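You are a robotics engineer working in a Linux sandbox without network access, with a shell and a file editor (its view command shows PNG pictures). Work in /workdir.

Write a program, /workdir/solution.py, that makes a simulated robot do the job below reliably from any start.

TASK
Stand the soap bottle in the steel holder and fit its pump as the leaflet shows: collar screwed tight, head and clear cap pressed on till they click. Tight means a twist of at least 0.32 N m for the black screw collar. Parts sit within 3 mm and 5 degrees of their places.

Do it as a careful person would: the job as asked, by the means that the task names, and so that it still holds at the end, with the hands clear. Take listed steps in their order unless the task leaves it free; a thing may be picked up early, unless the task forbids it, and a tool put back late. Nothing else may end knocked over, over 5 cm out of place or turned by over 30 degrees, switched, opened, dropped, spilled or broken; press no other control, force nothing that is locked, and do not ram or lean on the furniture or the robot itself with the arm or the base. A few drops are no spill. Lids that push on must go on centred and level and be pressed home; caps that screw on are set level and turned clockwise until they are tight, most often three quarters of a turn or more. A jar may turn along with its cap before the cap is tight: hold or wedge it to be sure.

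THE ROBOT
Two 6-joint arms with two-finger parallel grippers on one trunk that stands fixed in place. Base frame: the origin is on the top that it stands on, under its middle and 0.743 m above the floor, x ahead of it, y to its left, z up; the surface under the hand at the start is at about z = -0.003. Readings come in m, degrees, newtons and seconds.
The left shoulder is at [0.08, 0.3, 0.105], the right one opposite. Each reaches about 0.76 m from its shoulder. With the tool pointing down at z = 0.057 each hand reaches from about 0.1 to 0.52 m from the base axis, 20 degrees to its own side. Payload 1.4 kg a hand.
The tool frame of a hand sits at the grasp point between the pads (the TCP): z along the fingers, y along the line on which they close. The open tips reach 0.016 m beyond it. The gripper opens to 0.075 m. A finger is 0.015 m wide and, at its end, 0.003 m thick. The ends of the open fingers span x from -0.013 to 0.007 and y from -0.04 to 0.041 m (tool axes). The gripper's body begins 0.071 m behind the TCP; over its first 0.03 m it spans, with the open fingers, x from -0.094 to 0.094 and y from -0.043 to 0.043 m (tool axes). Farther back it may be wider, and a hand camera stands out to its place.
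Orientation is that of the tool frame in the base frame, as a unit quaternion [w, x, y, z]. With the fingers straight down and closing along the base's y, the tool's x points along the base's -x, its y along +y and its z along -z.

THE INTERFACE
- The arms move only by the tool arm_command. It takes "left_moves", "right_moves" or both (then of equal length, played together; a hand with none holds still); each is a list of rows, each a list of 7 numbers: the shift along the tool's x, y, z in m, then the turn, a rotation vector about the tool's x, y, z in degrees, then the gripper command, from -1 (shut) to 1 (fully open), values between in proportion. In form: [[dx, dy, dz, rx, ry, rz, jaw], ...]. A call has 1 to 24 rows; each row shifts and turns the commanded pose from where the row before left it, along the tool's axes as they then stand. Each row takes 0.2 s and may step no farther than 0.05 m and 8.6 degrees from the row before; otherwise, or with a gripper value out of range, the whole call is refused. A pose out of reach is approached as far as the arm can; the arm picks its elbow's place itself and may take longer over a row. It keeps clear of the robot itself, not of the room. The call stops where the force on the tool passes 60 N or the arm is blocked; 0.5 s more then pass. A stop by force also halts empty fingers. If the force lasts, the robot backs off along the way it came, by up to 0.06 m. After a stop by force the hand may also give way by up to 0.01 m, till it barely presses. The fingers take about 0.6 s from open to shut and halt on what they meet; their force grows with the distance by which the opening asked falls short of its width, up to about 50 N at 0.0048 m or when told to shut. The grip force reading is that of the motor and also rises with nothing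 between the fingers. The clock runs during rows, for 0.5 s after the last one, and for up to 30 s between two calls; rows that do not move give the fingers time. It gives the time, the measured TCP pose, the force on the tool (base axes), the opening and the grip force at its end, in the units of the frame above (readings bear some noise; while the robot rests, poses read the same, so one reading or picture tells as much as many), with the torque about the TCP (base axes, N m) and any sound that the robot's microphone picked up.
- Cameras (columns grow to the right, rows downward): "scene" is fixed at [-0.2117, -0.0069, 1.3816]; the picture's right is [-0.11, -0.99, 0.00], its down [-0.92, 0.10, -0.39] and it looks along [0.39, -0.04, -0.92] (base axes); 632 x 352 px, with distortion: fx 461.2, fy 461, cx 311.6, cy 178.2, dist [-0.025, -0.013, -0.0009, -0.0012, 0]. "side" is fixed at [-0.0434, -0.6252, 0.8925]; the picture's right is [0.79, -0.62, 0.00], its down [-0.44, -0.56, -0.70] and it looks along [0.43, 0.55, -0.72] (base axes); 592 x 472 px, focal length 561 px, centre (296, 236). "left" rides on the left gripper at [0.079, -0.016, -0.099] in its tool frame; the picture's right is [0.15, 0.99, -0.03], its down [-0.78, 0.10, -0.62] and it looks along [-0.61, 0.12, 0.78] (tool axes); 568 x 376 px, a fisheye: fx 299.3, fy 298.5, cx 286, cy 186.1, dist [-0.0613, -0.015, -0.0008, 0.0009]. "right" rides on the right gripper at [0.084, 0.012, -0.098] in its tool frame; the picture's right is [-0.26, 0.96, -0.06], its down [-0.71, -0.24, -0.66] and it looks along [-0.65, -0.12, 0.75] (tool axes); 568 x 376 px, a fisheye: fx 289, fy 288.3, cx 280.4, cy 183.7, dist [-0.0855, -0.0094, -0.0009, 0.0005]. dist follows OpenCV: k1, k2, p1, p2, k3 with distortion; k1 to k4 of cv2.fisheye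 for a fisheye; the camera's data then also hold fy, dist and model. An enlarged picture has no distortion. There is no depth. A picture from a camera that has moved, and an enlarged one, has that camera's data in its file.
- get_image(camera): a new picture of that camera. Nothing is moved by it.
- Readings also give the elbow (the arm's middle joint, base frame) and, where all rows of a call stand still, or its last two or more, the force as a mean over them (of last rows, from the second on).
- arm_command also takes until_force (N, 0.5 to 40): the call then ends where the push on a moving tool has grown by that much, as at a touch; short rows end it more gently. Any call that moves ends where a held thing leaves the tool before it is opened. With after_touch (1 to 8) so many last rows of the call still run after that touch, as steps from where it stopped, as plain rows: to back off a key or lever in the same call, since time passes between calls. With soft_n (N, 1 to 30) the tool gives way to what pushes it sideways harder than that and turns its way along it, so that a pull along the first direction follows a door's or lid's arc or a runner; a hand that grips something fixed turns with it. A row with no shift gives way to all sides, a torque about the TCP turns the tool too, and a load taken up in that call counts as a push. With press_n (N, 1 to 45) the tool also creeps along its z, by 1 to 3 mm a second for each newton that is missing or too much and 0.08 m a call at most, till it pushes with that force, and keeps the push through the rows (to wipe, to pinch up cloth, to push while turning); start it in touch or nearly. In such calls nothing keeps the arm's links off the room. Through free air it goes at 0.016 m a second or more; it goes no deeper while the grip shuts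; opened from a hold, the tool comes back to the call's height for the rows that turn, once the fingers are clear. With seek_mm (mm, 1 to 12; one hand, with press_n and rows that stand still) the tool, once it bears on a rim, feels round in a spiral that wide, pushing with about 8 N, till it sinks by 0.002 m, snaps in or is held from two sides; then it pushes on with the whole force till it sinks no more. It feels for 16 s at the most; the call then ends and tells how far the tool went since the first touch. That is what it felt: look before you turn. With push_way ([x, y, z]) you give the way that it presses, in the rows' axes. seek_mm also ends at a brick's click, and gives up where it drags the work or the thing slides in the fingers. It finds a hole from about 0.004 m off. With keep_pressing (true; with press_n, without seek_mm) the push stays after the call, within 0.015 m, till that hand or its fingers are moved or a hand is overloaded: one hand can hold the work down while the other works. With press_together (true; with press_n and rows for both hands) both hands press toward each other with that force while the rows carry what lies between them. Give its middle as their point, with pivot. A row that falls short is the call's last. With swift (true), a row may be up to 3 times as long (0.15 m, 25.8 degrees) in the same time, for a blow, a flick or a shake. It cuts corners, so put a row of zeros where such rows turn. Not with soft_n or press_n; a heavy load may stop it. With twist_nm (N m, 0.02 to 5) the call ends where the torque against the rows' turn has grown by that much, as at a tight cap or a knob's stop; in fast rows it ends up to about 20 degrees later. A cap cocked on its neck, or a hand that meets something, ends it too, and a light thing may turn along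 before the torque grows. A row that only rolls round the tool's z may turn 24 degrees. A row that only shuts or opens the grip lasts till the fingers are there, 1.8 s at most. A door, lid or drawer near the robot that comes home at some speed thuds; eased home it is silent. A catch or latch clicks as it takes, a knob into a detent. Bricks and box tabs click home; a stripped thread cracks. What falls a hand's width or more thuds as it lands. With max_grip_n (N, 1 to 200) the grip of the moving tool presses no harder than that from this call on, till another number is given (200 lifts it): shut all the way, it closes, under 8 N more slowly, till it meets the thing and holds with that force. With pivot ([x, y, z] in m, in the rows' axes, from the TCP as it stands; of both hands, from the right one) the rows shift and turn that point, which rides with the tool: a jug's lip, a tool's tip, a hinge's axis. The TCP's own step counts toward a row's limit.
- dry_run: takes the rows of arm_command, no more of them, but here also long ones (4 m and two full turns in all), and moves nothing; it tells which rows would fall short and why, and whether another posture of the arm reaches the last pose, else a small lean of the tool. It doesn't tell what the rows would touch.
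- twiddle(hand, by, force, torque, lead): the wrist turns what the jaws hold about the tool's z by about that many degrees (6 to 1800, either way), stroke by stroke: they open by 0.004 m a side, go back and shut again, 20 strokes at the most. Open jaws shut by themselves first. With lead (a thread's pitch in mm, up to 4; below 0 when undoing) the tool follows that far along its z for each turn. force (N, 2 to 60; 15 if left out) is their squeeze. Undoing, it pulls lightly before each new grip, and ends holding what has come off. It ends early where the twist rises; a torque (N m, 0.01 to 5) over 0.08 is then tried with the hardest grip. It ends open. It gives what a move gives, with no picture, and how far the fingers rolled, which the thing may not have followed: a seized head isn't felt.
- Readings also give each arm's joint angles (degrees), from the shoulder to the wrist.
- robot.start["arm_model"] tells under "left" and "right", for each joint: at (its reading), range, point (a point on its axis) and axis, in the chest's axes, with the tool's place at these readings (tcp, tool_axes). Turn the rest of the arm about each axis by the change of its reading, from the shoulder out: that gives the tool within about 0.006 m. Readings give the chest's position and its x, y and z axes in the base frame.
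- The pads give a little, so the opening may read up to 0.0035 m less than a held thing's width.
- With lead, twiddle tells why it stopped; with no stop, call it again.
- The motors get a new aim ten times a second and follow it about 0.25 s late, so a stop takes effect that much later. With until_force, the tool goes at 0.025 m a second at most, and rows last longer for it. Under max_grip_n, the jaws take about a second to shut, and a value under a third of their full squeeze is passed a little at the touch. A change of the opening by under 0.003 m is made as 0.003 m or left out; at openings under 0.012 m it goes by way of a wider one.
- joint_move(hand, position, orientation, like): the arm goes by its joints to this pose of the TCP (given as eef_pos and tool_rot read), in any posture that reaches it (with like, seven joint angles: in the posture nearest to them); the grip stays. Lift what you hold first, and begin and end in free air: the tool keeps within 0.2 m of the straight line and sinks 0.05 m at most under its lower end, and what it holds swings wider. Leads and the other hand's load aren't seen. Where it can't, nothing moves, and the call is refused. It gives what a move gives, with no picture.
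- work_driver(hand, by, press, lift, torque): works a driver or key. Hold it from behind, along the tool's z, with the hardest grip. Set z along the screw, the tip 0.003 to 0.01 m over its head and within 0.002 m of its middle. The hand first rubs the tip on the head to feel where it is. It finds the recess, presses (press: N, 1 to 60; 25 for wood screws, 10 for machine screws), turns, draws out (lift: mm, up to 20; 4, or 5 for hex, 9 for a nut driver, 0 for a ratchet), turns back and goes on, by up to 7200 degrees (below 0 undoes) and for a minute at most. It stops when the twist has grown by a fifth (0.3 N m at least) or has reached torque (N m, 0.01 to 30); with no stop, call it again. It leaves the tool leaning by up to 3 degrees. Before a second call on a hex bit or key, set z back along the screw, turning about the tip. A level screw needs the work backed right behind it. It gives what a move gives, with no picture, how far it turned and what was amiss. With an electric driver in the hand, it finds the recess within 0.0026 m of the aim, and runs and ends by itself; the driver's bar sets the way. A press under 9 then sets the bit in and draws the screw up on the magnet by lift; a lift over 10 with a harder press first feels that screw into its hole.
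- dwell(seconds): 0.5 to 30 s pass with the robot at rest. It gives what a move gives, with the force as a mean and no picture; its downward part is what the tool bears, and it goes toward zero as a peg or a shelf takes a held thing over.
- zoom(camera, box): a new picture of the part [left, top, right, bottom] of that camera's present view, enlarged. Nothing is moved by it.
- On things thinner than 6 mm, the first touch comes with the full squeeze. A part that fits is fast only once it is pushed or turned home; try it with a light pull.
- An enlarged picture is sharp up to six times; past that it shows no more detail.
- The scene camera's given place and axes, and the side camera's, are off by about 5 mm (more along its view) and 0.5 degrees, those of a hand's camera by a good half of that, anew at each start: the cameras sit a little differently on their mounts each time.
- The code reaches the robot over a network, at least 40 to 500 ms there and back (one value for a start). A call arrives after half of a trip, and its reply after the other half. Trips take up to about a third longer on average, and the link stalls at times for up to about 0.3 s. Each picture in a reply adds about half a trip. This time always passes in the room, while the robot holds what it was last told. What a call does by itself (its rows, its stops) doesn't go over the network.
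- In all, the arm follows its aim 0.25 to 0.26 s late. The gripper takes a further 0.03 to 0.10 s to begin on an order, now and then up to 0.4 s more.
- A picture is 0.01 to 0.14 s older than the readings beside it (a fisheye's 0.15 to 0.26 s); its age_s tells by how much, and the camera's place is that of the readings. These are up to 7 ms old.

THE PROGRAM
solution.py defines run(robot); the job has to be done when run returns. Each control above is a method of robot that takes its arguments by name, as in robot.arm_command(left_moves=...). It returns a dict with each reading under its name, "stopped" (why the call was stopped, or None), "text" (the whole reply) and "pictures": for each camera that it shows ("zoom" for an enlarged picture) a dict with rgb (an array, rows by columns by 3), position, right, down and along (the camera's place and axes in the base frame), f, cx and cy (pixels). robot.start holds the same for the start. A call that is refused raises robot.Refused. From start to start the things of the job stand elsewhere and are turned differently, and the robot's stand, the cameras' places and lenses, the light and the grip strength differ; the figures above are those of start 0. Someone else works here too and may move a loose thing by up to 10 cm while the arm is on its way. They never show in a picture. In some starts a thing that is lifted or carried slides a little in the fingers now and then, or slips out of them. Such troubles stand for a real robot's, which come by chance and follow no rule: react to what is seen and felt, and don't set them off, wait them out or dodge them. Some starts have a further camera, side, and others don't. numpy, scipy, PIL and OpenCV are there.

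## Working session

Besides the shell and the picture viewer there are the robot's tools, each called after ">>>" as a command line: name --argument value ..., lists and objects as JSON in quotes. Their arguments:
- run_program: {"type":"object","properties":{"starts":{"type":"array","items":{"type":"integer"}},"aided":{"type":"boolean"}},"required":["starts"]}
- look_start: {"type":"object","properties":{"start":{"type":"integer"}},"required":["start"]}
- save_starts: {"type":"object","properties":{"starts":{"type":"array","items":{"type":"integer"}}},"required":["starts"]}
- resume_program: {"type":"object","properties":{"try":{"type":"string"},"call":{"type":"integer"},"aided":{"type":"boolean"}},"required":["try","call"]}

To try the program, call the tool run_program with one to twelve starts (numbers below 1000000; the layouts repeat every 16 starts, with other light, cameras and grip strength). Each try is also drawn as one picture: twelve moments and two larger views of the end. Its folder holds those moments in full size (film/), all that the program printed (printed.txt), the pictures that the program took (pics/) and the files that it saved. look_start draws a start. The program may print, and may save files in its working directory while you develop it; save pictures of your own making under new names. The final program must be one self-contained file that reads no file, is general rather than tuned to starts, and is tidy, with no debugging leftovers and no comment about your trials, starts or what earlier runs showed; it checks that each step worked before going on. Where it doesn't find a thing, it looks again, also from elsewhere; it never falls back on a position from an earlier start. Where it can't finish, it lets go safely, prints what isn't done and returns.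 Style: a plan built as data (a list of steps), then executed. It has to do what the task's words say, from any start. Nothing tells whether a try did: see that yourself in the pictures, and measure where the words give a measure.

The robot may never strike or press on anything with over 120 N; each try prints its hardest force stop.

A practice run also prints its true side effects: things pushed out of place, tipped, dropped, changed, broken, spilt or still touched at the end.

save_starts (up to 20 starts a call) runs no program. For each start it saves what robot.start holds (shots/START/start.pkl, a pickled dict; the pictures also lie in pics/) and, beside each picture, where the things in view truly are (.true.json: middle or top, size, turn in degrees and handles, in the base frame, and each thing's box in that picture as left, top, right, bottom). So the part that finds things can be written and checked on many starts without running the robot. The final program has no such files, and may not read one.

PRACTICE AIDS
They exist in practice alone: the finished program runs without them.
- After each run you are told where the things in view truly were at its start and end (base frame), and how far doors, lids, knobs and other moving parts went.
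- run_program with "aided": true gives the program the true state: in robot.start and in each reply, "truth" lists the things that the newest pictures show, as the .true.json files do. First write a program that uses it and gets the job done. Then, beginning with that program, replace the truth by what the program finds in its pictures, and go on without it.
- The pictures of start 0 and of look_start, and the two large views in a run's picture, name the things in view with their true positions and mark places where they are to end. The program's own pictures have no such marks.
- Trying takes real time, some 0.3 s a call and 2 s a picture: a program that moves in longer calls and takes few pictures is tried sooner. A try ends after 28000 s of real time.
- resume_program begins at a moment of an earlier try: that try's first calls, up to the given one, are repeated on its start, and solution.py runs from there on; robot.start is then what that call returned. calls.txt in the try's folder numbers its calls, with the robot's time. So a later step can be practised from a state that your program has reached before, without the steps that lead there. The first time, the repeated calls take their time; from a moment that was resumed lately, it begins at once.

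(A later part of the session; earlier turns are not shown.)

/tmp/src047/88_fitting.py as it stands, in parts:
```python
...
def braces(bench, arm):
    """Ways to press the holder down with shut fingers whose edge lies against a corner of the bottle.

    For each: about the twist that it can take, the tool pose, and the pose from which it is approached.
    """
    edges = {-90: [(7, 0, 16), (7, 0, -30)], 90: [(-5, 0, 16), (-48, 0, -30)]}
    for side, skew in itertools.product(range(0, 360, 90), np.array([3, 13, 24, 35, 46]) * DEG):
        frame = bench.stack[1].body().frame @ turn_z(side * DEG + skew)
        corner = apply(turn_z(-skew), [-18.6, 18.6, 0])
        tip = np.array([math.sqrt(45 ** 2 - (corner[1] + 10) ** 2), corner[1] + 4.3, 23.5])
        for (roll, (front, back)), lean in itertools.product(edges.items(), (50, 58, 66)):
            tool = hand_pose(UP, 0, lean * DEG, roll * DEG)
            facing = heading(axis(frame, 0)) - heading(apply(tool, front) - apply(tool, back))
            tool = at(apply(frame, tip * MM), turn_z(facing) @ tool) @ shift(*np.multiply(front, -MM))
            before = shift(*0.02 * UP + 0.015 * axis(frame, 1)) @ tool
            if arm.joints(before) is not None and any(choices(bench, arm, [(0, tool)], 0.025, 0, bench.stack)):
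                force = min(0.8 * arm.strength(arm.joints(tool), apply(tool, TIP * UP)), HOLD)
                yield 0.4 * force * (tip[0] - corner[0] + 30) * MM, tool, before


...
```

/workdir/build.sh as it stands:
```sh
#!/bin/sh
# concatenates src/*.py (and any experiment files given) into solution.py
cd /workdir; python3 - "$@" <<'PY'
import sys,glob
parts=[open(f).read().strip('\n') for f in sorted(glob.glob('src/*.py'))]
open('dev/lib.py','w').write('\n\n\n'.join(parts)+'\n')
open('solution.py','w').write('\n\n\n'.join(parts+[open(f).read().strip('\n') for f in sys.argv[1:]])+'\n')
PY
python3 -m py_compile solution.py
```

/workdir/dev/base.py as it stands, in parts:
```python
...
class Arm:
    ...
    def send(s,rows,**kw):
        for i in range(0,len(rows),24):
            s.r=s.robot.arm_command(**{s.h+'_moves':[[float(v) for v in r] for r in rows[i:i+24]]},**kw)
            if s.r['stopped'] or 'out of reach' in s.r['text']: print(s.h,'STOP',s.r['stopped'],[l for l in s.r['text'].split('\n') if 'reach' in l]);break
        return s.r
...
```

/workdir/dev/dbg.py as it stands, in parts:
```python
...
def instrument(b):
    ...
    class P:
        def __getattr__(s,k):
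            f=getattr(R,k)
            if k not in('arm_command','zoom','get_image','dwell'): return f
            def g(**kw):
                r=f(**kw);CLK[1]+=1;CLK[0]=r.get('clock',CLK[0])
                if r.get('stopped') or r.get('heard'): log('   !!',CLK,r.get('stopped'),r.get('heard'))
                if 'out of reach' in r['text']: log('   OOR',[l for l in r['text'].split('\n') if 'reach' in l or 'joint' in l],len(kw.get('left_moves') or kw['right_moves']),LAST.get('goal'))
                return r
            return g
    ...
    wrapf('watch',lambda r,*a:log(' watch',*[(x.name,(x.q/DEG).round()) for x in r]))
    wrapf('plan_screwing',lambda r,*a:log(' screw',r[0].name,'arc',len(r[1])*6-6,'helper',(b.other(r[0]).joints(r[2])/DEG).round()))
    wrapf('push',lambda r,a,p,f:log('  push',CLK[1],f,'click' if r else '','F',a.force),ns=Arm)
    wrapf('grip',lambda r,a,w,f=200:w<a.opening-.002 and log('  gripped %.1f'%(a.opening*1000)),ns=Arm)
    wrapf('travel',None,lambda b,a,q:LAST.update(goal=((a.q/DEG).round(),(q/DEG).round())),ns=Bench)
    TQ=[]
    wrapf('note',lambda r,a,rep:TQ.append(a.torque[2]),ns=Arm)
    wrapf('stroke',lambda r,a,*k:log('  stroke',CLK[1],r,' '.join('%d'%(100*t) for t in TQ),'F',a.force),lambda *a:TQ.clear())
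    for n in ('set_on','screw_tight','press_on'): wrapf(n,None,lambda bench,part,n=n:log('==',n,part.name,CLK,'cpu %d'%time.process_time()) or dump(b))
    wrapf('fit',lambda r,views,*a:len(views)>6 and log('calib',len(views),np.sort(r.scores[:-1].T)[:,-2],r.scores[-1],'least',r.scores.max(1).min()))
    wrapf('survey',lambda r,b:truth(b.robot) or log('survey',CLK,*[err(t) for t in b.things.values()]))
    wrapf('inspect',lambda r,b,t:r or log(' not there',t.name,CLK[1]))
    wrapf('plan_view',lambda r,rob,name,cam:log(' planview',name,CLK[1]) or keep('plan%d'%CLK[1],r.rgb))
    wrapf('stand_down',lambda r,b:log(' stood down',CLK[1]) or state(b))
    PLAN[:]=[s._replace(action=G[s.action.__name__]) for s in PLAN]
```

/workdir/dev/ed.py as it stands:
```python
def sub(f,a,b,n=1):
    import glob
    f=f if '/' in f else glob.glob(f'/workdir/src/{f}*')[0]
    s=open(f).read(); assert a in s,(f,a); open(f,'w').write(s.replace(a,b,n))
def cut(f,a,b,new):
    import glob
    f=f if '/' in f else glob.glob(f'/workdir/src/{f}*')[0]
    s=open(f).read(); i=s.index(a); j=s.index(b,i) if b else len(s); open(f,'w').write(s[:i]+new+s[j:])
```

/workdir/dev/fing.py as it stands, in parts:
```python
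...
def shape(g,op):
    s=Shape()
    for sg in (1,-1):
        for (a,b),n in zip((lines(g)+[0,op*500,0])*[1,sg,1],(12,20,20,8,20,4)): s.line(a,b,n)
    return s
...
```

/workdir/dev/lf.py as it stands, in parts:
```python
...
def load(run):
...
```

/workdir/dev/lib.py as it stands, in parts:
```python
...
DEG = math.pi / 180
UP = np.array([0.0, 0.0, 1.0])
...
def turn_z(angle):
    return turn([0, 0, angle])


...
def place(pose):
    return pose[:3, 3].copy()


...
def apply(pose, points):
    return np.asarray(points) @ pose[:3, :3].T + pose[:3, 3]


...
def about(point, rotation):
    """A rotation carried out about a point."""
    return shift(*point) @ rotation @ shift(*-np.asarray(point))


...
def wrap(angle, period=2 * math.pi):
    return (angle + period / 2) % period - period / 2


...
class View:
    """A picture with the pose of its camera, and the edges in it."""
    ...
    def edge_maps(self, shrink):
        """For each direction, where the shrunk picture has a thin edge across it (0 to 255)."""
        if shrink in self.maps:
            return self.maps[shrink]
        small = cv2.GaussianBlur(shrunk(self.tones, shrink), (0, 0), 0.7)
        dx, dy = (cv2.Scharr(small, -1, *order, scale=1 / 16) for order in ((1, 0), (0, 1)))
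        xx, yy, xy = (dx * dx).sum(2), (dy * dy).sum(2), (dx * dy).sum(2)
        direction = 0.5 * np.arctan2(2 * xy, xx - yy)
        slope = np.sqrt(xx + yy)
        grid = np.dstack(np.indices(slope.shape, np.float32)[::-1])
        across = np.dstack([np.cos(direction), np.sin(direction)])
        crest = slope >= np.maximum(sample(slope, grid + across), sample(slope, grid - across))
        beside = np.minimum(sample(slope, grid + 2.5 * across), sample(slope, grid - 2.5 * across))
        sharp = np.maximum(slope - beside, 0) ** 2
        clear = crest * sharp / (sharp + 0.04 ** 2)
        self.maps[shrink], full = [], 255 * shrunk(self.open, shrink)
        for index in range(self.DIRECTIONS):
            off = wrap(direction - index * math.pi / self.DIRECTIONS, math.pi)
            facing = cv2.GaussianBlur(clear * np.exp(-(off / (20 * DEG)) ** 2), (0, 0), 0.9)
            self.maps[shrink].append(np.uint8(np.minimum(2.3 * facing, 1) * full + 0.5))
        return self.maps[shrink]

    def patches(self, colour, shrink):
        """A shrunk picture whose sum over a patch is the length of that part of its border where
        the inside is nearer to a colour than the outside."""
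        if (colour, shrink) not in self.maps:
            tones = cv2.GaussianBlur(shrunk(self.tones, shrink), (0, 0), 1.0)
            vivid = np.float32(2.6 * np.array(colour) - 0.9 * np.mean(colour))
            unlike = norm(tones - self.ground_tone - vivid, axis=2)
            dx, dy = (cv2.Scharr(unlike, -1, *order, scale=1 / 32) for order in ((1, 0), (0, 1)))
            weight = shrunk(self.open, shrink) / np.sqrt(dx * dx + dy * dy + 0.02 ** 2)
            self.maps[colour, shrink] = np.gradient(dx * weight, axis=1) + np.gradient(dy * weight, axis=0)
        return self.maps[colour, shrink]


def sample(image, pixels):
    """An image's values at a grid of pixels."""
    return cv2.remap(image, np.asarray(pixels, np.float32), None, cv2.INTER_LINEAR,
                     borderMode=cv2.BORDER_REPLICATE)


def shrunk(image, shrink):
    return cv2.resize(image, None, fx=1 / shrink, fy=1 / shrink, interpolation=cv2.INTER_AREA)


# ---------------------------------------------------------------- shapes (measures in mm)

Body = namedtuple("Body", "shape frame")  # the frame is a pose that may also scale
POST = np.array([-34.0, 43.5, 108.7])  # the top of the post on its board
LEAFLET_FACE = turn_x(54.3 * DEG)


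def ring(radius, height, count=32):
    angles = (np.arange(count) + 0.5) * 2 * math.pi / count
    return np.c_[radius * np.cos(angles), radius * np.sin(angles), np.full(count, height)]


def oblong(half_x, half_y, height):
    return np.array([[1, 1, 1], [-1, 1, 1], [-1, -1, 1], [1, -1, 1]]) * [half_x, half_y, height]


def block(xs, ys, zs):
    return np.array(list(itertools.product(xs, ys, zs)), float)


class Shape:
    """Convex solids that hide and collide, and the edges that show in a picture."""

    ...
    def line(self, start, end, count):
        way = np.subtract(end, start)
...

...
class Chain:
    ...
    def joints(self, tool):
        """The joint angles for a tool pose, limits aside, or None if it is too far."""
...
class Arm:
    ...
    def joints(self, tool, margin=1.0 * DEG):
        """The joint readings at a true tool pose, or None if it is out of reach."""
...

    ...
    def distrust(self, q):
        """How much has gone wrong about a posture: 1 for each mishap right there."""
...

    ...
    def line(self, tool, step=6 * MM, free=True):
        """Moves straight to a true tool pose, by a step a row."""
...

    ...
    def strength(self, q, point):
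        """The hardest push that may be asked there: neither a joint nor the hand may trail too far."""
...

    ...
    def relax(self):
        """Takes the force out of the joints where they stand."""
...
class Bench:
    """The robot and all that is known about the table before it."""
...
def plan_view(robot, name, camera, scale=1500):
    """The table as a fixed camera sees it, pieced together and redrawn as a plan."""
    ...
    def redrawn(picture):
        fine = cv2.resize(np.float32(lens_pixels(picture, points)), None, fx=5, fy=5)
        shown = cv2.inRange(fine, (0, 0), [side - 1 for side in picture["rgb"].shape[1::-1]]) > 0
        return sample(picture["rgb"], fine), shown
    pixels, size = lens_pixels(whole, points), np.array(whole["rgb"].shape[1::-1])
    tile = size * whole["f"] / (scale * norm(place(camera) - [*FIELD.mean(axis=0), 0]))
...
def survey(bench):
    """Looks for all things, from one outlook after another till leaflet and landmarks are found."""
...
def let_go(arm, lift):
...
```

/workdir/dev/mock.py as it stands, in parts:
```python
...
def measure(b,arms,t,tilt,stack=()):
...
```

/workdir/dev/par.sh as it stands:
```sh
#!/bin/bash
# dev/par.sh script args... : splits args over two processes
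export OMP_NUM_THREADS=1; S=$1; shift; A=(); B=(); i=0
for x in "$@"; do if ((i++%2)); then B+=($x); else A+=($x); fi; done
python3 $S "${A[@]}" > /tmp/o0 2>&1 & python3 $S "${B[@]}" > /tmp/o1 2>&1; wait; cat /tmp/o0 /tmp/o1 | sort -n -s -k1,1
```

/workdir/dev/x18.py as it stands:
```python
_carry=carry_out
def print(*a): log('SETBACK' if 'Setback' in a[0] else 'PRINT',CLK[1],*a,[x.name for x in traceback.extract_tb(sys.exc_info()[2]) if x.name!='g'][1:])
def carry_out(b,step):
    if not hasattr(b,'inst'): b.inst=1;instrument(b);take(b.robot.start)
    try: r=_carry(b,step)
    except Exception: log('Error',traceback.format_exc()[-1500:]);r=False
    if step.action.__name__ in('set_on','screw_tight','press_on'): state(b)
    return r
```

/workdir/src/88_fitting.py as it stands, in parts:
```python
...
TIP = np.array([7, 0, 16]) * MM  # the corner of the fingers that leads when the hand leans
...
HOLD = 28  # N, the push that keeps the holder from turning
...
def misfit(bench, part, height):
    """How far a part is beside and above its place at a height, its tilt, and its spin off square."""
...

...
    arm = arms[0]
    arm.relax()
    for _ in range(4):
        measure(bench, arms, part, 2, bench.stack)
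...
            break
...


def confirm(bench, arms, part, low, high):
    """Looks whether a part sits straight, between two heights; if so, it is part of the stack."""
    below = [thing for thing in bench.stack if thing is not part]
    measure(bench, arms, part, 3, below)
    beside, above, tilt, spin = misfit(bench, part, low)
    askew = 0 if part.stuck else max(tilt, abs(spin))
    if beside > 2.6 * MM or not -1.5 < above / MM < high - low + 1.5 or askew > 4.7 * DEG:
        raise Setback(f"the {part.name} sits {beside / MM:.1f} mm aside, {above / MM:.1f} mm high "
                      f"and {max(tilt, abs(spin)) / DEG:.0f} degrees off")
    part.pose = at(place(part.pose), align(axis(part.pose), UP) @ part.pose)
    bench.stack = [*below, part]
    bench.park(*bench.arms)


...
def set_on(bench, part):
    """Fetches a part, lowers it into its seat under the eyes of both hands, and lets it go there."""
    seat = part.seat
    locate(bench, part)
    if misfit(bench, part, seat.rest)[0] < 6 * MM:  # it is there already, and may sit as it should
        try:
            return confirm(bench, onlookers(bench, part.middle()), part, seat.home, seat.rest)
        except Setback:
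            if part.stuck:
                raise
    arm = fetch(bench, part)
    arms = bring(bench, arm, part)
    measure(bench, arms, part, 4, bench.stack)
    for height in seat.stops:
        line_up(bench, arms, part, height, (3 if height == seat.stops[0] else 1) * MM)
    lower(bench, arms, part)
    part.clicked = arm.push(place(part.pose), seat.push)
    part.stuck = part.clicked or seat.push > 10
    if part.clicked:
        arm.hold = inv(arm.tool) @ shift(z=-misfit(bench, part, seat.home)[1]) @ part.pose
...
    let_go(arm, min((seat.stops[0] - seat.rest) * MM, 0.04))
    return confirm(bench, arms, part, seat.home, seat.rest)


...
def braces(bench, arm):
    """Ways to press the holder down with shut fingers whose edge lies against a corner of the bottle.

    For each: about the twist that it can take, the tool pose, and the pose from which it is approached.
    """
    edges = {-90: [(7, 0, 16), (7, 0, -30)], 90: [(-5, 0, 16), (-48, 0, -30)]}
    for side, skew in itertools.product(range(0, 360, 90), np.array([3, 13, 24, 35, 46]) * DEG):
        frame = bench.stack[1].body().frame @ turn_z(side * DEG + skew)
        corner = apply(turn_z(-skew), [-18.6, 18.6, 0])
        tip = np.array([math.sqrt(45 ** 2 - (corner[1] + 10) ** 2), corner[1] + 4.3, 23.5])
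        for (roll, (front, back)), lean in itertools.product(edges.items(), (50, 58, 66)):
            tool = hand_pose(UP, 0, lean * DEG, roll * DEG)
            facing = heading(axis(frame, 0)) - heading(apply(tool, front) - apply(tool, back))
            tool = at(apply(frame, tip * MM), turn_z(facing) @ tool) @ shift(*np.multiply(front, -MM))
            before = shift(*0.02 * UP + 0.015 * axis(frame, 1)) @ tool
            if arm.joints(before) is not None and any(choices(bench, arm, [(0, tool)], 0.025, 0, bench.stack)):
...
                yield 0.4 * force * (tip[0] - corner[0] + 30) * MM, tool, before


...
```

```bash
cd /workdir && grep -c "def square_up" src/88_fitting.py; python - <<'E'
import sys; sys.path.insert(0,'dev')
from ed import *
sub('88','''def confirm(''','''def square_up(bench, arms, part):
    """Twists a gripped part in its seat till it is square with the bottle, which may turn along at first."""
    arm = arms[0]
    arm.relax()
    for _ in range(4):
        measure(bench, arms, part, 2, bench.stack)
        spin = misfit(bench, part, 0)[3]
        if abs(spin) < 1.8 * DEG:
            break
        arm.line(about(place(part.pose), turn_z(-spin)) @ arm.tool, free=False)


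def confirm(''')
sub('88','''    let_go(arm, min((seat''','''    if part.stuck and seat.period == 90:
        square_up(bench, arms, part)
    let_go(arm, min((seat''')
sub('88','''                force = min(0.8 * arm.strength(arm.joints(tool), apply(tool, TIP * UP)), HOLD)
''','''                q = arm.joints(tool)
                force = min(0.8 * arm.strength(q, apply(tool, TIP * UP)), HOLD) / (1 + 0.3 * arm.distrust(q))
''')
E
./build.sh; time dev/par.sh dev/mock.py $(seq 0 15) | cut -c1-200
```

```text
0
0 |bot L11 |pum L29 |col R18 |sc R114 T0.69 back g4.0 l66 F29 |hea R18 F59 |pr F61 |cap R~90:27 (0) R29 |pr F61 57s
1 |bot L18 |pum L36 |col R18 |sc R102 T0.68 back g1.3 l66 F25 |hea R18 F54 |pr F55 |cap R20 |pr F55 50s
2 |bot L12 |pum L29 |col R18 |sc R78 T0.76 back g2.1 l66 F29 |hea R18 F45 |pr F44 |cap R~90:15 (0) R29 |pr F44 60s
3 |bot L11 |pum L29 |col R18 |sc R96 T0.70 back g1.4 l66 F26 |hea R~0:29 (9) R17 F49 |pr F49 |cap R29 |pr F49 54s
4 |bot L11 |pum L29 |col R12 |sc R114 T0.74 back g1.4 l66 F28 |hea R11 F83 |pr F79 |cap R29 |pr F85 60s
5 |bot L11 |pum L29 |col R11 |sc L168 T0.63 back g0.1 l66 F21 |hea R11 F64 |pr F62 |cap R~90:9 (0) R24 |pr F62 64s
6 |bot L18 |pum L36 |col R18 |sc R60 T0.68 straight g1.3 l66 F23 |hea R18 F57 |pr F59 |cap R29 |pr F59 47s
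7 |bot L29 |pum L42 |col R12 |sc R72 T0.62 back g-0.4 l66 F21 |hea R18 F57 |pr F59 |cap R~90:15 (0) R29 |pr F63 52s
8 |bot L11 |pum L24 |col R12 |sc L156 T0.77 back g-0.2 l66 F26 |hea (narrow) R~90:11 (0) R~0:29 (11) R11 F69 |pr F66 |cap R15 |pr F70 69s
9 |bot L18 |pum L36 |col (narrow) R17 |sc R60 T0.57 straight g1.9 l66 F21 |hea R17 F35 |pr F78 |cap R29 |pr F78 41s
10 |bot L12 |pum L24 |col R12 |sc R120 T0.68 back g4.3 l66 F28 |hea R12 F65 |pr F63 |cap R29 |pr F63 64s
11 |bot L18 |pum L36 |col R18 |sc R42 T0.69 straight g0.9 l66 F22 |hea R18 F57 |pr F58 |cap R~90:8 (0) R29 |pr F58 43s
12 |bot L11 |pum L24 |col R24 |sc R72 T0.76 straight g2.3 l66 F28 |hea R24 F40 |pr F56 |cap R~90:20 (0) R29 |pr F55 42s
13 |bot L11 |pum L24 |col R30 |sc L138 T0.82 back g-1.7 l66 F26 |hea R18 F53 |pr F56 |cap R39 |pr F56 57s
14 |bot (narrow) L24 |pum R42 |col R18 |sc R84 T0.82 back g-0.4 l66 F28 |hea R18 F49 |pr F47 |cap R~90:2 (0) R29 |pr F47 48s
15 |bot L11 |pum L36 MONO |col R11 |sc R78 T0.55 straight g1.9 l66 F23 |hea R11 F85 |pr F89 |cap R29 |pr F88 36s
real	7m31.660s
user	14m2.748s
sys	0m0.570s
```

```bash
cd /workdir && python - <<'E'
import sys; sys.path.insert(0,'dev')
from ed import *
sub('dev/dbg.py',"'cpu %d'%time.process_time())","'cpu %d rss %d'%(time.process_time(),__import__('resource').getrusage(0).ru_maxrss/1024))")
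sub('dev/dbg.py',"'get_image','dwell')","'get_image','dwell','dry_run')")
sub('dev/dbg.py',"if 'out of reach' in r['text']:","if k!='dry_run' and 'out of reach' in r['text']:")
sub('dev/dbg.py',"if 'reach' in l or 'joint' in l]","if 'reach' in l]")
E
./build.sh dev/dbg.py dev/x18.py
```

```text
(no output)
```

>>> run_program --starts '[45,53,57,58,60,61,63,64,67,72]' --aided true

```text
start 45: the program ran to its end; ended at 42 s after 48 calls; force stops 0; side effects: none; picture: runs/050_start45/film.png
truly, at the start (base frame, m): steel holder middle [0.266, 0.004, 0.01], turned -128.0 degrees; hand soap bottle middle [0.265, 0.292, 0.056], turned 135.0 degrees; foaming pump middle [0.323, 0.283, 0.076], turned 116.0 degrees; black screw collar middle [0.268, -0.084, 0.007], turned 178.0 degrees; white pump head middle [0.194, -0.214, 0.012], turned 90.0 degrees; clear cap middle [0.449, -0.2, 0.013], turned 178.0 degrees; bottle board middle [0.28, 0.246, 0.049], turned -88.0 degrees; pump leaflet middle [0.562, -0.222, 0.12], turned -84.0 degrees; cap board middle [0.28, -0.191, -0.002], turned -96.0 degrees
truly, at the end (base frame, m): steel holder middle [0.266, 0.004, 0.01], turned -128.0 degrees; hand soap bottle middle [0.265, 0.292, 0.056], turned 135.0 degrees; foaming pump middle [0.323, 0.283, 0.076], turned 116.0 degrees; black screw collar middle [0.268, -0.084, 0.007], turned 178.0 degrees; white pump head middle [0.194, -0.214, 0.012], turned 90.0 degrees; clear cap middle [0.449, -0.2, 0.013], turned 178.0 degrees; bottle board middle [0.28, 0.246, 0.049], turned -88.0 degrees; cap board middle [0.28, -0.191, -0.002], turned -96.0 degrees

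start 53: the program ran to its end; ended at 38 s after 49 calls; force stops 0; side effects: none; picture: runs/050_start53/film.png
truly, at the start (base frame, m): steel holder middle [0.269, -0.022, 0.01], turned -45.0 degrees; hand soap bottle middle [0.317, 0.114, 0.055], turned 4.0 degrees; foaming pump middle [0.371, 0.209, 0.075], turned -115.0 degrees; black screw collar middle [0.221, -0.213, 0.015], turned -38.0 degrees; white pump head middle [0.294, -0.299, 0.012], turned 9.0 degrees; clear cap middle [0.317, -0.22, 0.021], turned -17.0 degrees; pump leaflet middle [0.509, -0.394, 0.131], turned -82.0 degrees; bottle board middle [0.325, 0.178, 0.049], turned -93.0 degrees; cap board middle [0.271, -0.274, -0.002], turned -100.0 degrees
truly, at the end (base frame, m): steel holder middle [0.269, -0.022, 0.01], turned -45.0 degrees; hand soap bottle middle [0.317, 0.114, 0.055], turned 4.0 degrees; foaming pump middle [0.371, 0.209, 0.075], turned -115.0 degrees; black screw collar middle [0.221, -0.213, 0.015], turned -38.0 degrees; white pump head middle [0.294, -0.299, 0.012], turned 9.0 degrees; clear cap middle [0.317, -0.22, 0.021], turned -17.0 degrees; cap board middle [0.271, -0.274, -0.002], turned -100.0 degrees; pump leaflet middle [0.509, -0.394, 0.131], turned -82.0 degrees; bottle board middle [0.325, 0.178, 0.049], turned -93.0 degrees

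start 57: the program ran to its end; ended at 35 s after 49 calls; force stops 0; side effects: none; picture: runs/050_start57/film.png
truly, at the start (base frame, m): steel holder middle [0.286, -0.126, 0.012], turned 142.0 degrees; hand soap bottle middle [0.22, 0.036, 0.057], turned -141.0 degrees; foaming pump middle [0.326, 0.066, 0.077], turned 89.0 degrees; black screw collar middle [0.175, -0.284, 0.017], turned -109.0 degrees; white pump head middle [0.239, -0.34, 0.015], turned -2.0 degrees; clear cap middle [0.312, -0.385, 0.015], turned 96.0 degrees; pump leaflet middle [0.48, -0.461, 0.134], turned -96.0 degrees; cap board middle [0.209, -0.351, 0.0], turned -90.0 degrees; bottle board middle [0.278, 0.04, 0.051], turned -100.0 degrees
truly, at the end (base frame, m): steel holder middle [0.286, -0.126, 0.012], turned 142.0 degrees; hand soap bottle middle [0.22, 0.036, 0.057], turned -141.0 degrees; foaming pump middle [0.326, 0.066, 0.077], turned 89.0 degrees; black screw collar middle [0.175, -0.284, 0.017], turned -109.0 degrees; white pump head middle [0.239, -0.34, 0.015], turned -2.0 degrees; clear cap middle [0.312, -0.385, 0.015], turned 96.0 degrees; cap board middle [0.209, -0.351, 0.0], turned -90.0 degrees; pump leaflet middle [0.48, -0.461, 0.134], turned -96.0 degrees

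start 58: the program ran to its end; ended at 46 s after 50 calls; force stops 0; side effects: none; picture: runs/050_start58/film.png
truly, at the start (base frame, m): steel holder middle [0.256, -0.018, 0.006], turned 171.0 degrees; hand soap bottle middle [0.358, 0.14, 0.05], turned -110.0 degrees; foaming pump middle [0.348, 0.202, 0.07], turned -2.0 degrees; black screw collar middle [0.325, -0.275, 0.011], turned 64.0 degrees; white pump head middle [0.266, -0.172, 0.008], turned -69.0 degrees; clear cap middle [0.223, -0.261, 0.016], turned 108.0 degrees; pump leaflet middle [0.517, -0.305, 0.121], turned -88.0 degrees; bottle board middle [0.306, 0.167, 0.044], turned -88.0 degrees; cap board middle [0.264, -0.235, -0.006], turned -71.0 degrees
truly, at the end (base frame, m): steel holder middle [0.256, -0.018, 0.006], turned 171.0 degrees; hand soap bottle middle [0.358, 0.14, 0.05], turned -110.0 degrees; foaming pump middle [0.348, 0.202, 0.07], turned -2.0 degrees; black screw collar middle [0.325, -0.275, 0.011], turned 64.0 degrees; white pump head middle [0.266, -0.172, 0.008], turned -69.0 degrees; clear cap middle [0.223, -0.261, 0.016], turned 108.0 degrees; cap board middle [0.264, -0.235, -0.006], turned -71.0 degrees; bottle board middle [0.306, 0.167, 0.044], turned -88.0 degrees; pump leaflet middle [0.517, -0.305, 0.121], turned -88.0 degrees

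start 60: the program ran to its end; ended at 47 s after 51 calls; force stops 0; side effects: none; picture: runs/050_start60/film.png
truly, at the start (base frame, m): steel holder middle [0.32, 0.05, 0.008], turned -9.0 degrees; hand soap bottle middle [0.285, 0.15, 0.054], turned 38.0 degrees; foaming pump middle [0.335, 0.276, 0.074], turned 55.0 degrees; black screw collar middle [0.339, -0.227, 0.013], turned -164.0 degrees; white pump head middle [0.292, -0.081, 0.003], turned -144.0 degrees; clear cap middle [0.396, -0.161, 0.011], turned 163.0 degrees; pump leaflet middle [0.512, -0.33, 0.135], turned -93.0 degrees; bottle board middle [0.305, 0.229, 0.047], turned -70.0 degrees; cap board middle [0.272, -0.218, -0.004], turned -130.0 degrees
truly, at the end (base frame, m): steel holder middle [0.32, 0.05, 0.008], turned -9.0 degrees; hand soap bottle middle [0.285, 0.15, 0.054], turned 38.0 degrees; foaming pump middle [0.335, 0.276, 0.074], turned 55.0 degrees; black screw collar middle [0.339, -0.227, 0.013], turned -164.0 degrees; white pump head middle [0.292, -0.081, 0.003], turned -144.0 degrees; clear cap middle [0.396, -0.161, 0.011], turned 163.0 degrees; bottle board middle [0.305, 0.229, 0.047], turned -70.0 degrees; cap board middle [0.272, -0.218, -0.004], turned -130.0 degrees; pump leaflet middle [0.512, -0.33, 0.135], turned -93.0 degrees

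start 61: the program ran to its end; ended at 36 s after 50 calls; force stops 0; side effects: none; picture: runs/050_start61/film.png
truly, at the start (base frame, m): steel holder middle [0.266, 0.004, 0.01], turned -128.0 degrees; hand soap bottle middle [0.265, 0.292, 0.056], turned 135.0 degrees; foaming pump middle [0.323, 0.283, 0.076], turned 116.0 degrees; black screw collar middle [0.268, -0.084, 0.007], turned 178.0 degrees; white pump head middle [0.194, -0.214, 0.012], turned 90.0 degrees; clear cap middle [0.386, -0.194, 0.012], turned -3.0 degrees; bottle board middle [0.28, 0.246, 0.049], turned -88.0 degrees; pump leaflet middle [0.562, -0.222, 0.12], turned -84.0 degrees; cap board middle [0.28, -0.191, -0.002], turned -96.0 degrees
truly, at the end (base frame, m): steel holder middle [0.266, 0.004, 0.01], turned -128.0 degrees; hand soap bottle middle [0.265, 0.292, 0.056], turned 135.0 degrees; foaming pump middle [0.323, 0.283, 0.076], turned 116.0 degrees; black screw collar middle [0.268, -0.084, 0.007], turned 178.0 degrees; white pump head middle [0.194, -0.214, 0.012], turned 90.0 degrees; clear cap middle [0.386, -0.194, 0.012], turned -3.0 degrees; bottle board middle [0.28, 0.246, 0.049], turned -88.0 degrees; cap board middle [0.28, -0.191, -0.002], turned -96.0 degrees

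start 63: the program ran to its end; ended at 47 s after 51 calls; force stops 0; side effects: none; picture: runs/050_start63/film.png
truly, at the start (base frame, m): steel holder middle [0.257, -0.112, 0.007], turned 40.0 degrees; hand soap bottle middle [0.349, 0.044, 0.054], turned -57.0 degrees; foaming pump middle [0.355, 0.139, 0.074], turned 85.0 degrees; black screw collar middle [0.226, -0.37, 0.012], turned -147.0 degrees; white pump head middle [0.365, -0.327, 0.01], turned -60.0 degrees; clear cap middle [0.282, -0.338, 0.018], turned 117.0 degrees; cap board middle [0.292, -0.356, -0.005], turned -121.0 degrees; bottle board middle [0.315, 0.099, 0.047], turned -83.0 degrees; pump leaflet middle [0.556, -0.461, 0.114], turned -95.0 degrees
truly, at the end (base frame, m): steel holder middle [0.257, -0.112, 0.007], turned 40.0 degrees; hand soap bottle middle [0.349, 0.044, 0.054], turned -57.0 degrees; foaming pump middle [0.355, 0.139, 0.074], turned 85.0 degrees; black screw collar middle [0.226, -0.37, 0.012], turned -147.0 degrees; white pump head middle [0.365, -0.327, 0.01], turned -60.0 degrees; clear cap middle [0.282, -0.338, 0.018], turned 117.0 degrees; cap board middle [0.292, -0.356, -0.005], turned -121.0 degrees; pump leaflet middle [0.556, -0.461, 0.114], turned -95.0 degrees

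start 64: the program ran to its end; ended at 40 s after 48 calls; force stops 0; side effects: none; picture: runs/050_start64/film.png
truly, at the start (base frame, m): steel holder middle [0.275, -0.044, 0.013], turned 173.0 degrees; hand soap bottle middle [0.352, 0.167, 0.059], turned 123.0 degrees; foaming pump middle [0.367, 0.249, 0.079], turned -65.0 degrees; black screw collar middle [0.41, -0.272, 0.018], turned 59.0 degrees; white pump head middle [0.319, -0.281, 0.016], turned -8.0 degrees; clear cap middle [0.458, -0.187, 0.016], turned 15.0 degrees; bottle board middle [0.325, 0.21, 0.053], turned -85.0 degrees; cap board middle [0.349, -0.264, 0.001], turned -57.0 degrees; pump leaflet middle [0.588, -0.317, 0.132], turned -84.0 degrees
truly, at the end (base frame, m): steel holder middle [0.275, -0.044, 0.013], turned 173.0 degrees; hand soap bottle middle [0.352, 0.167, 0.059], turned 123.0 degrees; foaming pump middle [0.367, 0.249, 0.079], turned -65.0 degrees; black screw collar middle [0.41, -0.272, 0.018], turned 59.0 degrees; white pump head middle [0.319, -0.281, 0.016], turned -8.0 degrees; clear cap middle [0.458, -0.187, 0.016], turned 15.0 degrees; cap board middle [0.349, -0.264, 0.001], turned -57.0 degrees; bottle board middle [0.325, 0.21, 0.053], turned -85.0 degrees

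start 67: the program ran to its end; ended at 41 s after 51 calls; force stops 0; side effects: none; picture: runs/050_start67/film.png
truly, at the start (base frame, m): steel holder middle [0.347, -0.025, 0.01], turned -172.0 degrees; hand soap bottle middle [0.398, 0.126, 0.054], turned -74.0 degrees; foaming pump middle [0.379, 0.215, 0.074], turned -2.0 degrees; black screw collar middle [0.324, -0.324, 0.014], turned -112.0 degrees; white pump head middle [0.385, -0.228, 0.004], turned 2.0 degrees; clear cap middle [0.188, -0.305, 0.012], turned 0.0 degrees; pump leaflet middle [0.533, -0.291, 0.135], turned -95.0 degrees; bottle board middle [0.336, 0.181, 0.048], turned -89.0 degrees; cap board middle [0.31, -0.314, -0.002], turned -89.0 degrees
truly, at the end (base frame, m): steel holder middle [0.347, -0.025, 0.01], turned -172.0 degrees; hand soap bottle middle [0.398, 0.126, 0.054], turned -74.0 degrees; foaming pump middle [0.379, 0.215, 0.074], turned -2.0 degrees; black screw collar middle [0.324, -0.324, 0.014], turned -112.0 degrees; white pump head middle [0.385, -0.228, 0.004], turned 2.0 degrees; clear cap middle [0.188, -0.305, 0.012], turned 0.0 degrees; cap board middle [0.31, -0.314, -0.002], turned -89.0 degrees; bottle board middle [0.336, 0.181, 0.048], turned -89.0 degrees; pump leaflet middle [0.533, -0.291, 0.135], turned -95.0 degrees

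start 72: the program ran to its end; ended at 43 s after 51 calls; force stops 0; side effects: none; picture: runs/050_start72/film.png
truly, at the start (base frame, m): steel holder middle [0.264, -0.043, 0.007], turned 123.0 degrees; hand soap bottle middle [0.246, 0.171, 0.05], turned -15.0 degrees; foaming pump middle [0.301, 0.216, 0.07], turned 29.0 degrees; black screw collar middle [0.311, -0.26, 0.011], turned 169.0 degrees; white pump head middle [0.158, -0.258, 0.0], turned -66.0 degrees; clear cap middle [0.259, -0.226, 0.017], turned 62.0 degrees; pump leaflet middle [0.501, -0.293, 0.116], turned -87.0 degrees; bottle board middle [0.281, 0.166, 0.044], turned -60.0 degrees; cap board middle [0.261, -0.212, -0.005], turned -86.0 degrees
truly, at the end (base frame, m): steel holder middle [0.264, -0.043, 0.007], turned 123.0 degrees; hand soap bottle middle [0.246, 0.171, 0.05], turned -15.0 degrees; foaming pump middle [0.301, 0.216, 0.07], turned 29.0 degrees; black screw collar middle [0.311, -0.26, 0.011], turned 169.0 degrees; white pump head middle [0.158, -0.258, 0.0], turned -66.0 degrees; clear cap middle [0.259, -0.226, 0.017], turned 62.0 degrees; cap board middle [0.261, -0.212, -0.005], turned -86.0 degrees; bottle board middle [0.281, 0.166, 0.044], turned -60.0 degrees; pump leaflet middle [0.501, -0.293, 0.116], turned -87.0 degrees
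```

```bash
cd /workdir && tail -22 runs/050_start45/log.txt | cut -c1-200
```

```text
SETBACK 28 Setback in the step 'find the things on the table': OpenCV(4.12.0) :-1: error: (-5:Bad argument) in function 'inRange'
> Overload resolution failed:
>  - upperb is not a numpy array, neither a scalar
>  - Expected Ptr<cv::UMat> for argument 'upperb'
. ['survey', 'outlooks', 'plan_view', 'redrawn']
 stood down 32
TRUE holder[266   4  10] y-128 t0 bottle[ -1 288  46] y135 t0 pump[ 57 279  66] y116 t0 collar[  2 -88  -3] y178 t0 head[ -72 -218    2] y90 t0 cap[ 183 -204    3] y178 t90
SETBACK 35 Setback in the step 'find the things on the table': OpenCV(4.12.0) :-1: error: (-5:Bad argument) in function 'inRange'
> Overload resolution failed:
>  - upperb is not a numpy array, neither a scalar
>  - Expected Ptr<cv::UMat> for argument 'upperb'
. ['survey', 'outlooks', 'plan_view', 'redrawn']
 stood down 39
TRUE holder[266   4  10] y-128 t0 bottle[ -1 288  46] y135 t0 pump[ 57 279  66] y116 t0 collar[  2 -88  -3] y178 t0 head[ -72 -218    2] y90 t0 cap[ 183 -204    3] y178 t90
SETBACK 42 Setback in the step 'find the things on the table': OpenCV(4.12.0) :-1: error: (-5:Bad argument) in function 'inRange'
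> Overload resolution failed:
>  - upperb is not a numpy array, neither a scalar
>  - Expected Ptr<cv::UMat> for argument 'upperb'
. ['survey', 'outlooks', 'plan_view', 'redrawn']
 stood down 46
TRUE holder[266   4  10] y-128 t0 bottle[ -1 288  46] y135 t0 pump[ 57 279  66] y116 t0 collar[  2 -88  -3] y178 t0 head[ -72 -218    2] y90 t0 cap[ 183 -204    3] y178 t90
PRINT 48 Not done: find the things on the table; measure the arms by their cameras; find the clear cap; find the head; find the collar; stand the bottle in the holder; put the pump into the bottle; se
```

```bash
cd /workdir && python - <<'E'
import sys; sys.path.insert(0,'dev')
from ed import *
sub('75','''        shown = cv2.inRange(fine, (0, 0), [side - 1 for side in picture["rgb"].shape[1::-1]]) > 0
        return sample(picture["rgb"], fine), shown
''','''        height, width, _ = picture["rgb"].shape
        return sample(picture["rgb"], fine), cv2.inRange(fine, (0, 0), (width - 1, height - 1)) > 0
''')
E
./build.sh dev/dbg.py dev/x18.py; cat > /tmp/t.py <<'E'
import sys,pickle,resource; sys.path.insert(0,'dev')
from lib import *
import lib
rss=lambda:resource.getrusage(0).ru_maxrss//1024
st=pickle.load(open('shots/0/start.pkl','rb'))
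class R:
    start=st;n=0
    def get_image(s,camera): return st
    def zoom(s,camera,box):
        s.n+=1;P=st['pictures'][camera];k=P['rgb'].shape[1]/(box[2]-box[0])
        return dict(pictures=dict(zoom=dict(rgb=cv2.warpAffine(P['rgb'],np.array([[k,0,-k*box[0]],[0,k,-k*box[1]]]),P['rgb'].shape[1::-1]),f=P['f']*k,cx=(P['cx']-box[0])*k,cy=(P['cy']-box[1])*k)))
print(rss());r=R();b=Bench(r)
for a in b.arms: a.parked=a.q
survey(b);print(rss(),[n for n,t in b.things.items() if t.pose is None])
G=dict(vars(lib));exec(open('/tmp/src047/75_survey.py').read(),G)
for c in ('scene','side'):
    r.n=0;v=plan_view(r,c,b.cameras[c]);n=r.n;w=G['plan_view'](r,c,b.cameras[c]);print(c,n,r.n-n,v.rgb.shape,w.rgb.shape,np.abs(v.rgb.astype(int)-w.rgb).mean(),np.abs(v.open-w.open).mean(),rss())
E
python /tmp/t.py
```

```text
81
370 ['pump']
scene 12 12 (1125, 1560, 3) (1125, 1560, 3) 0.27043418803418806 0.0 410
side 12 12 (1125, 1560, 3) (1125, 1560, 3) 0.13077568850902185 6.495727e-05 470
```

```bash
cd /workdir && python - <<'E'
import re
s=open('/tmp/t.py').read().split('survey(b)')[0]
s+='''
import tracemalloc as tm;tm.start()
def w(ns,n):
    f=getattr(ns,n)
    def g(*a,**k):
        c0=tm.get_traced_memory()[0];tm.reset_peak();r=f(*a,**k);c,p=tm.get_traced_memory()
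        if p-c0>30e6: print(n,[x for x in a if isinstance(x,int)],c0>>20,p>>20,c>>20,rss())
        return r
    setattr(ns,n,g)
w(View,'edge_maps');w(View,'patches');w(View,'__init__');w(lib,'plan_view');w(lib,'refine')
survey(b);print(rss())
'''
open('/tmp/t2.py','w').write(s)
E
python /tmp/t2.py
```

```text
81
__init__ [] 21 67 67 169
plan_view [] 0 81 51 179
edge_maps [2] 54 104 59 204
edge_maps [1] 61 261 81 370
patches [1] 81 161 87 370
edge_maps [1] 52 253 72 370
patches [1] 72 152 79 370
edge_maps [2] 52 102 57 370
370
```

```bash
cd /workdir && python - <<'E'
import sys; sys.path.insert(0,'dev')
from ed import *
cut('30','''        if shrink in self.maps:
            return''','''    def patches''','''        if shrink not in self.maps:
            direction, clear = thin_edges(*steepest(shrunk(self.tones, shrink)))
            self.maps[shrink], full = [], 255 * shrunk(self.open, shrink)
            for index in range(self.DIRECTIONS):
                off = wrap(direction - index * math.pi / self.DIRECTIONS, math.pi)
                facing = cv2.GaussianBlur(clear * np.exp(-(off / (20 * DEG)) ** 2), (0, 0), 0.9)
                self.maps[shrink].append(np.uint8(np.minimum(2.3 * facing, 1) * full + 0.5))
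        return self.maps[shrink]

''')
cut('30','''            tones = cv2.GaussianBlur(shrunk(self.tones, shrink), (0, 0), 1.0)''','''            dx, dy = (cv2.Scharr(unlike''','''            vivid = np.float32(self.ground_tone + 2.6 * np.array(colour) - 0.9 * np.mean(colour))
            unlike = np.sqrt(sum((cv2.GaussianBlur(shrunk(self.tones[..., band], shrink), (0, 0), 1.0)
                                  - vivid[band]) ** 2 for band in range(3)))
''')
cut('30','''def shrunk(''',None,'''def shrunk(image, shrink):
    if shrink == 1:
        return image
    return cv2.resize(image, None, fx=1 / shrink, fy=1 / shrink, interpolation=cv2.INTER_AREA)


def steepest(tones):
    """At each pixel, the direction in which the colour changes most, and how steeply it does."""
    xx = yy = xy = 0
    for band in range(3):
        smooth = cv2.GaussianBlur(tones[..., band], (0, 0), 0.7)
        dx, dy = (cv2.Scharr(smooth, -1, *order, scale=1 / 16) for order in ((1, 0), (0, 1)))
        xx, yy, xy = xx + dx * dx, yy + dy * dy, xy + dx * dy
    return 0.5 * np.arctan2(2 * xy, xx - yy), np.sqrt(xx + yy)


def thin_edges(direction, slope):
    """That direction, and how clearly each pixel lies on the crest of a sharp change (0 to 1)."""
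    rows, columns = np.indices(slope.shape, np.float32, sparse=True)

    def across(step):
        return cv2.remap(slope, columns + step * np.cos(direction), rows + step * np.sin(direction),
                         cv2.INTER_LINEAR, borderMode=cv2.BORDER_REPLICATE)
    sharp = np.maximum(slope - np.minimum(across(2.5), across(-2.5)), 0) ** 2
    return direction, (slope >= np.maximum(across(1), across(-1))) * sharp / (sharp + 0.04 ** 2)
''')
E
./build.sh dev/dbg.py dev/x18.py; python /tmp/t2.py; cat > /tmp/t3.py <<'E'
import sys,pickle; sys.path.insert(0,'dev')
from lib import *
import lib
G=dict(vars(lib));exec(open('/tmp/src047/30_view.py').read(),G)
P=pickle.load(open('shots/0/start.pkl','rb'))['pictures']['scene'];a,b=View(P,np.eye(4)),G['View'](P,np.eye(4))
for k in (1,3): print(np.abs(np.array(a.edge_maps(k))/255-b.edge_maps(k)).max(),np.abs(a.patches((.1,.2,.3),k)-b.patches((.1,.2,.3),k)).max(),a.patches((.1,.2,.3),k).dtype)
E
python /tmp/t3.py
```

```text
81
__init__ [] 21 67 67 168
plan_view [] 0 81 51 175
edge_maps [1] 61 132 81 239
patches [1] 81 141 87 242
edge_maps [1] 52 124 72 242
patches [1] 72 132 79 242
242
0.0019607837311923504 8.523464e-06 float32
0.0019607818703733237 8.493662e-06 float32
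```

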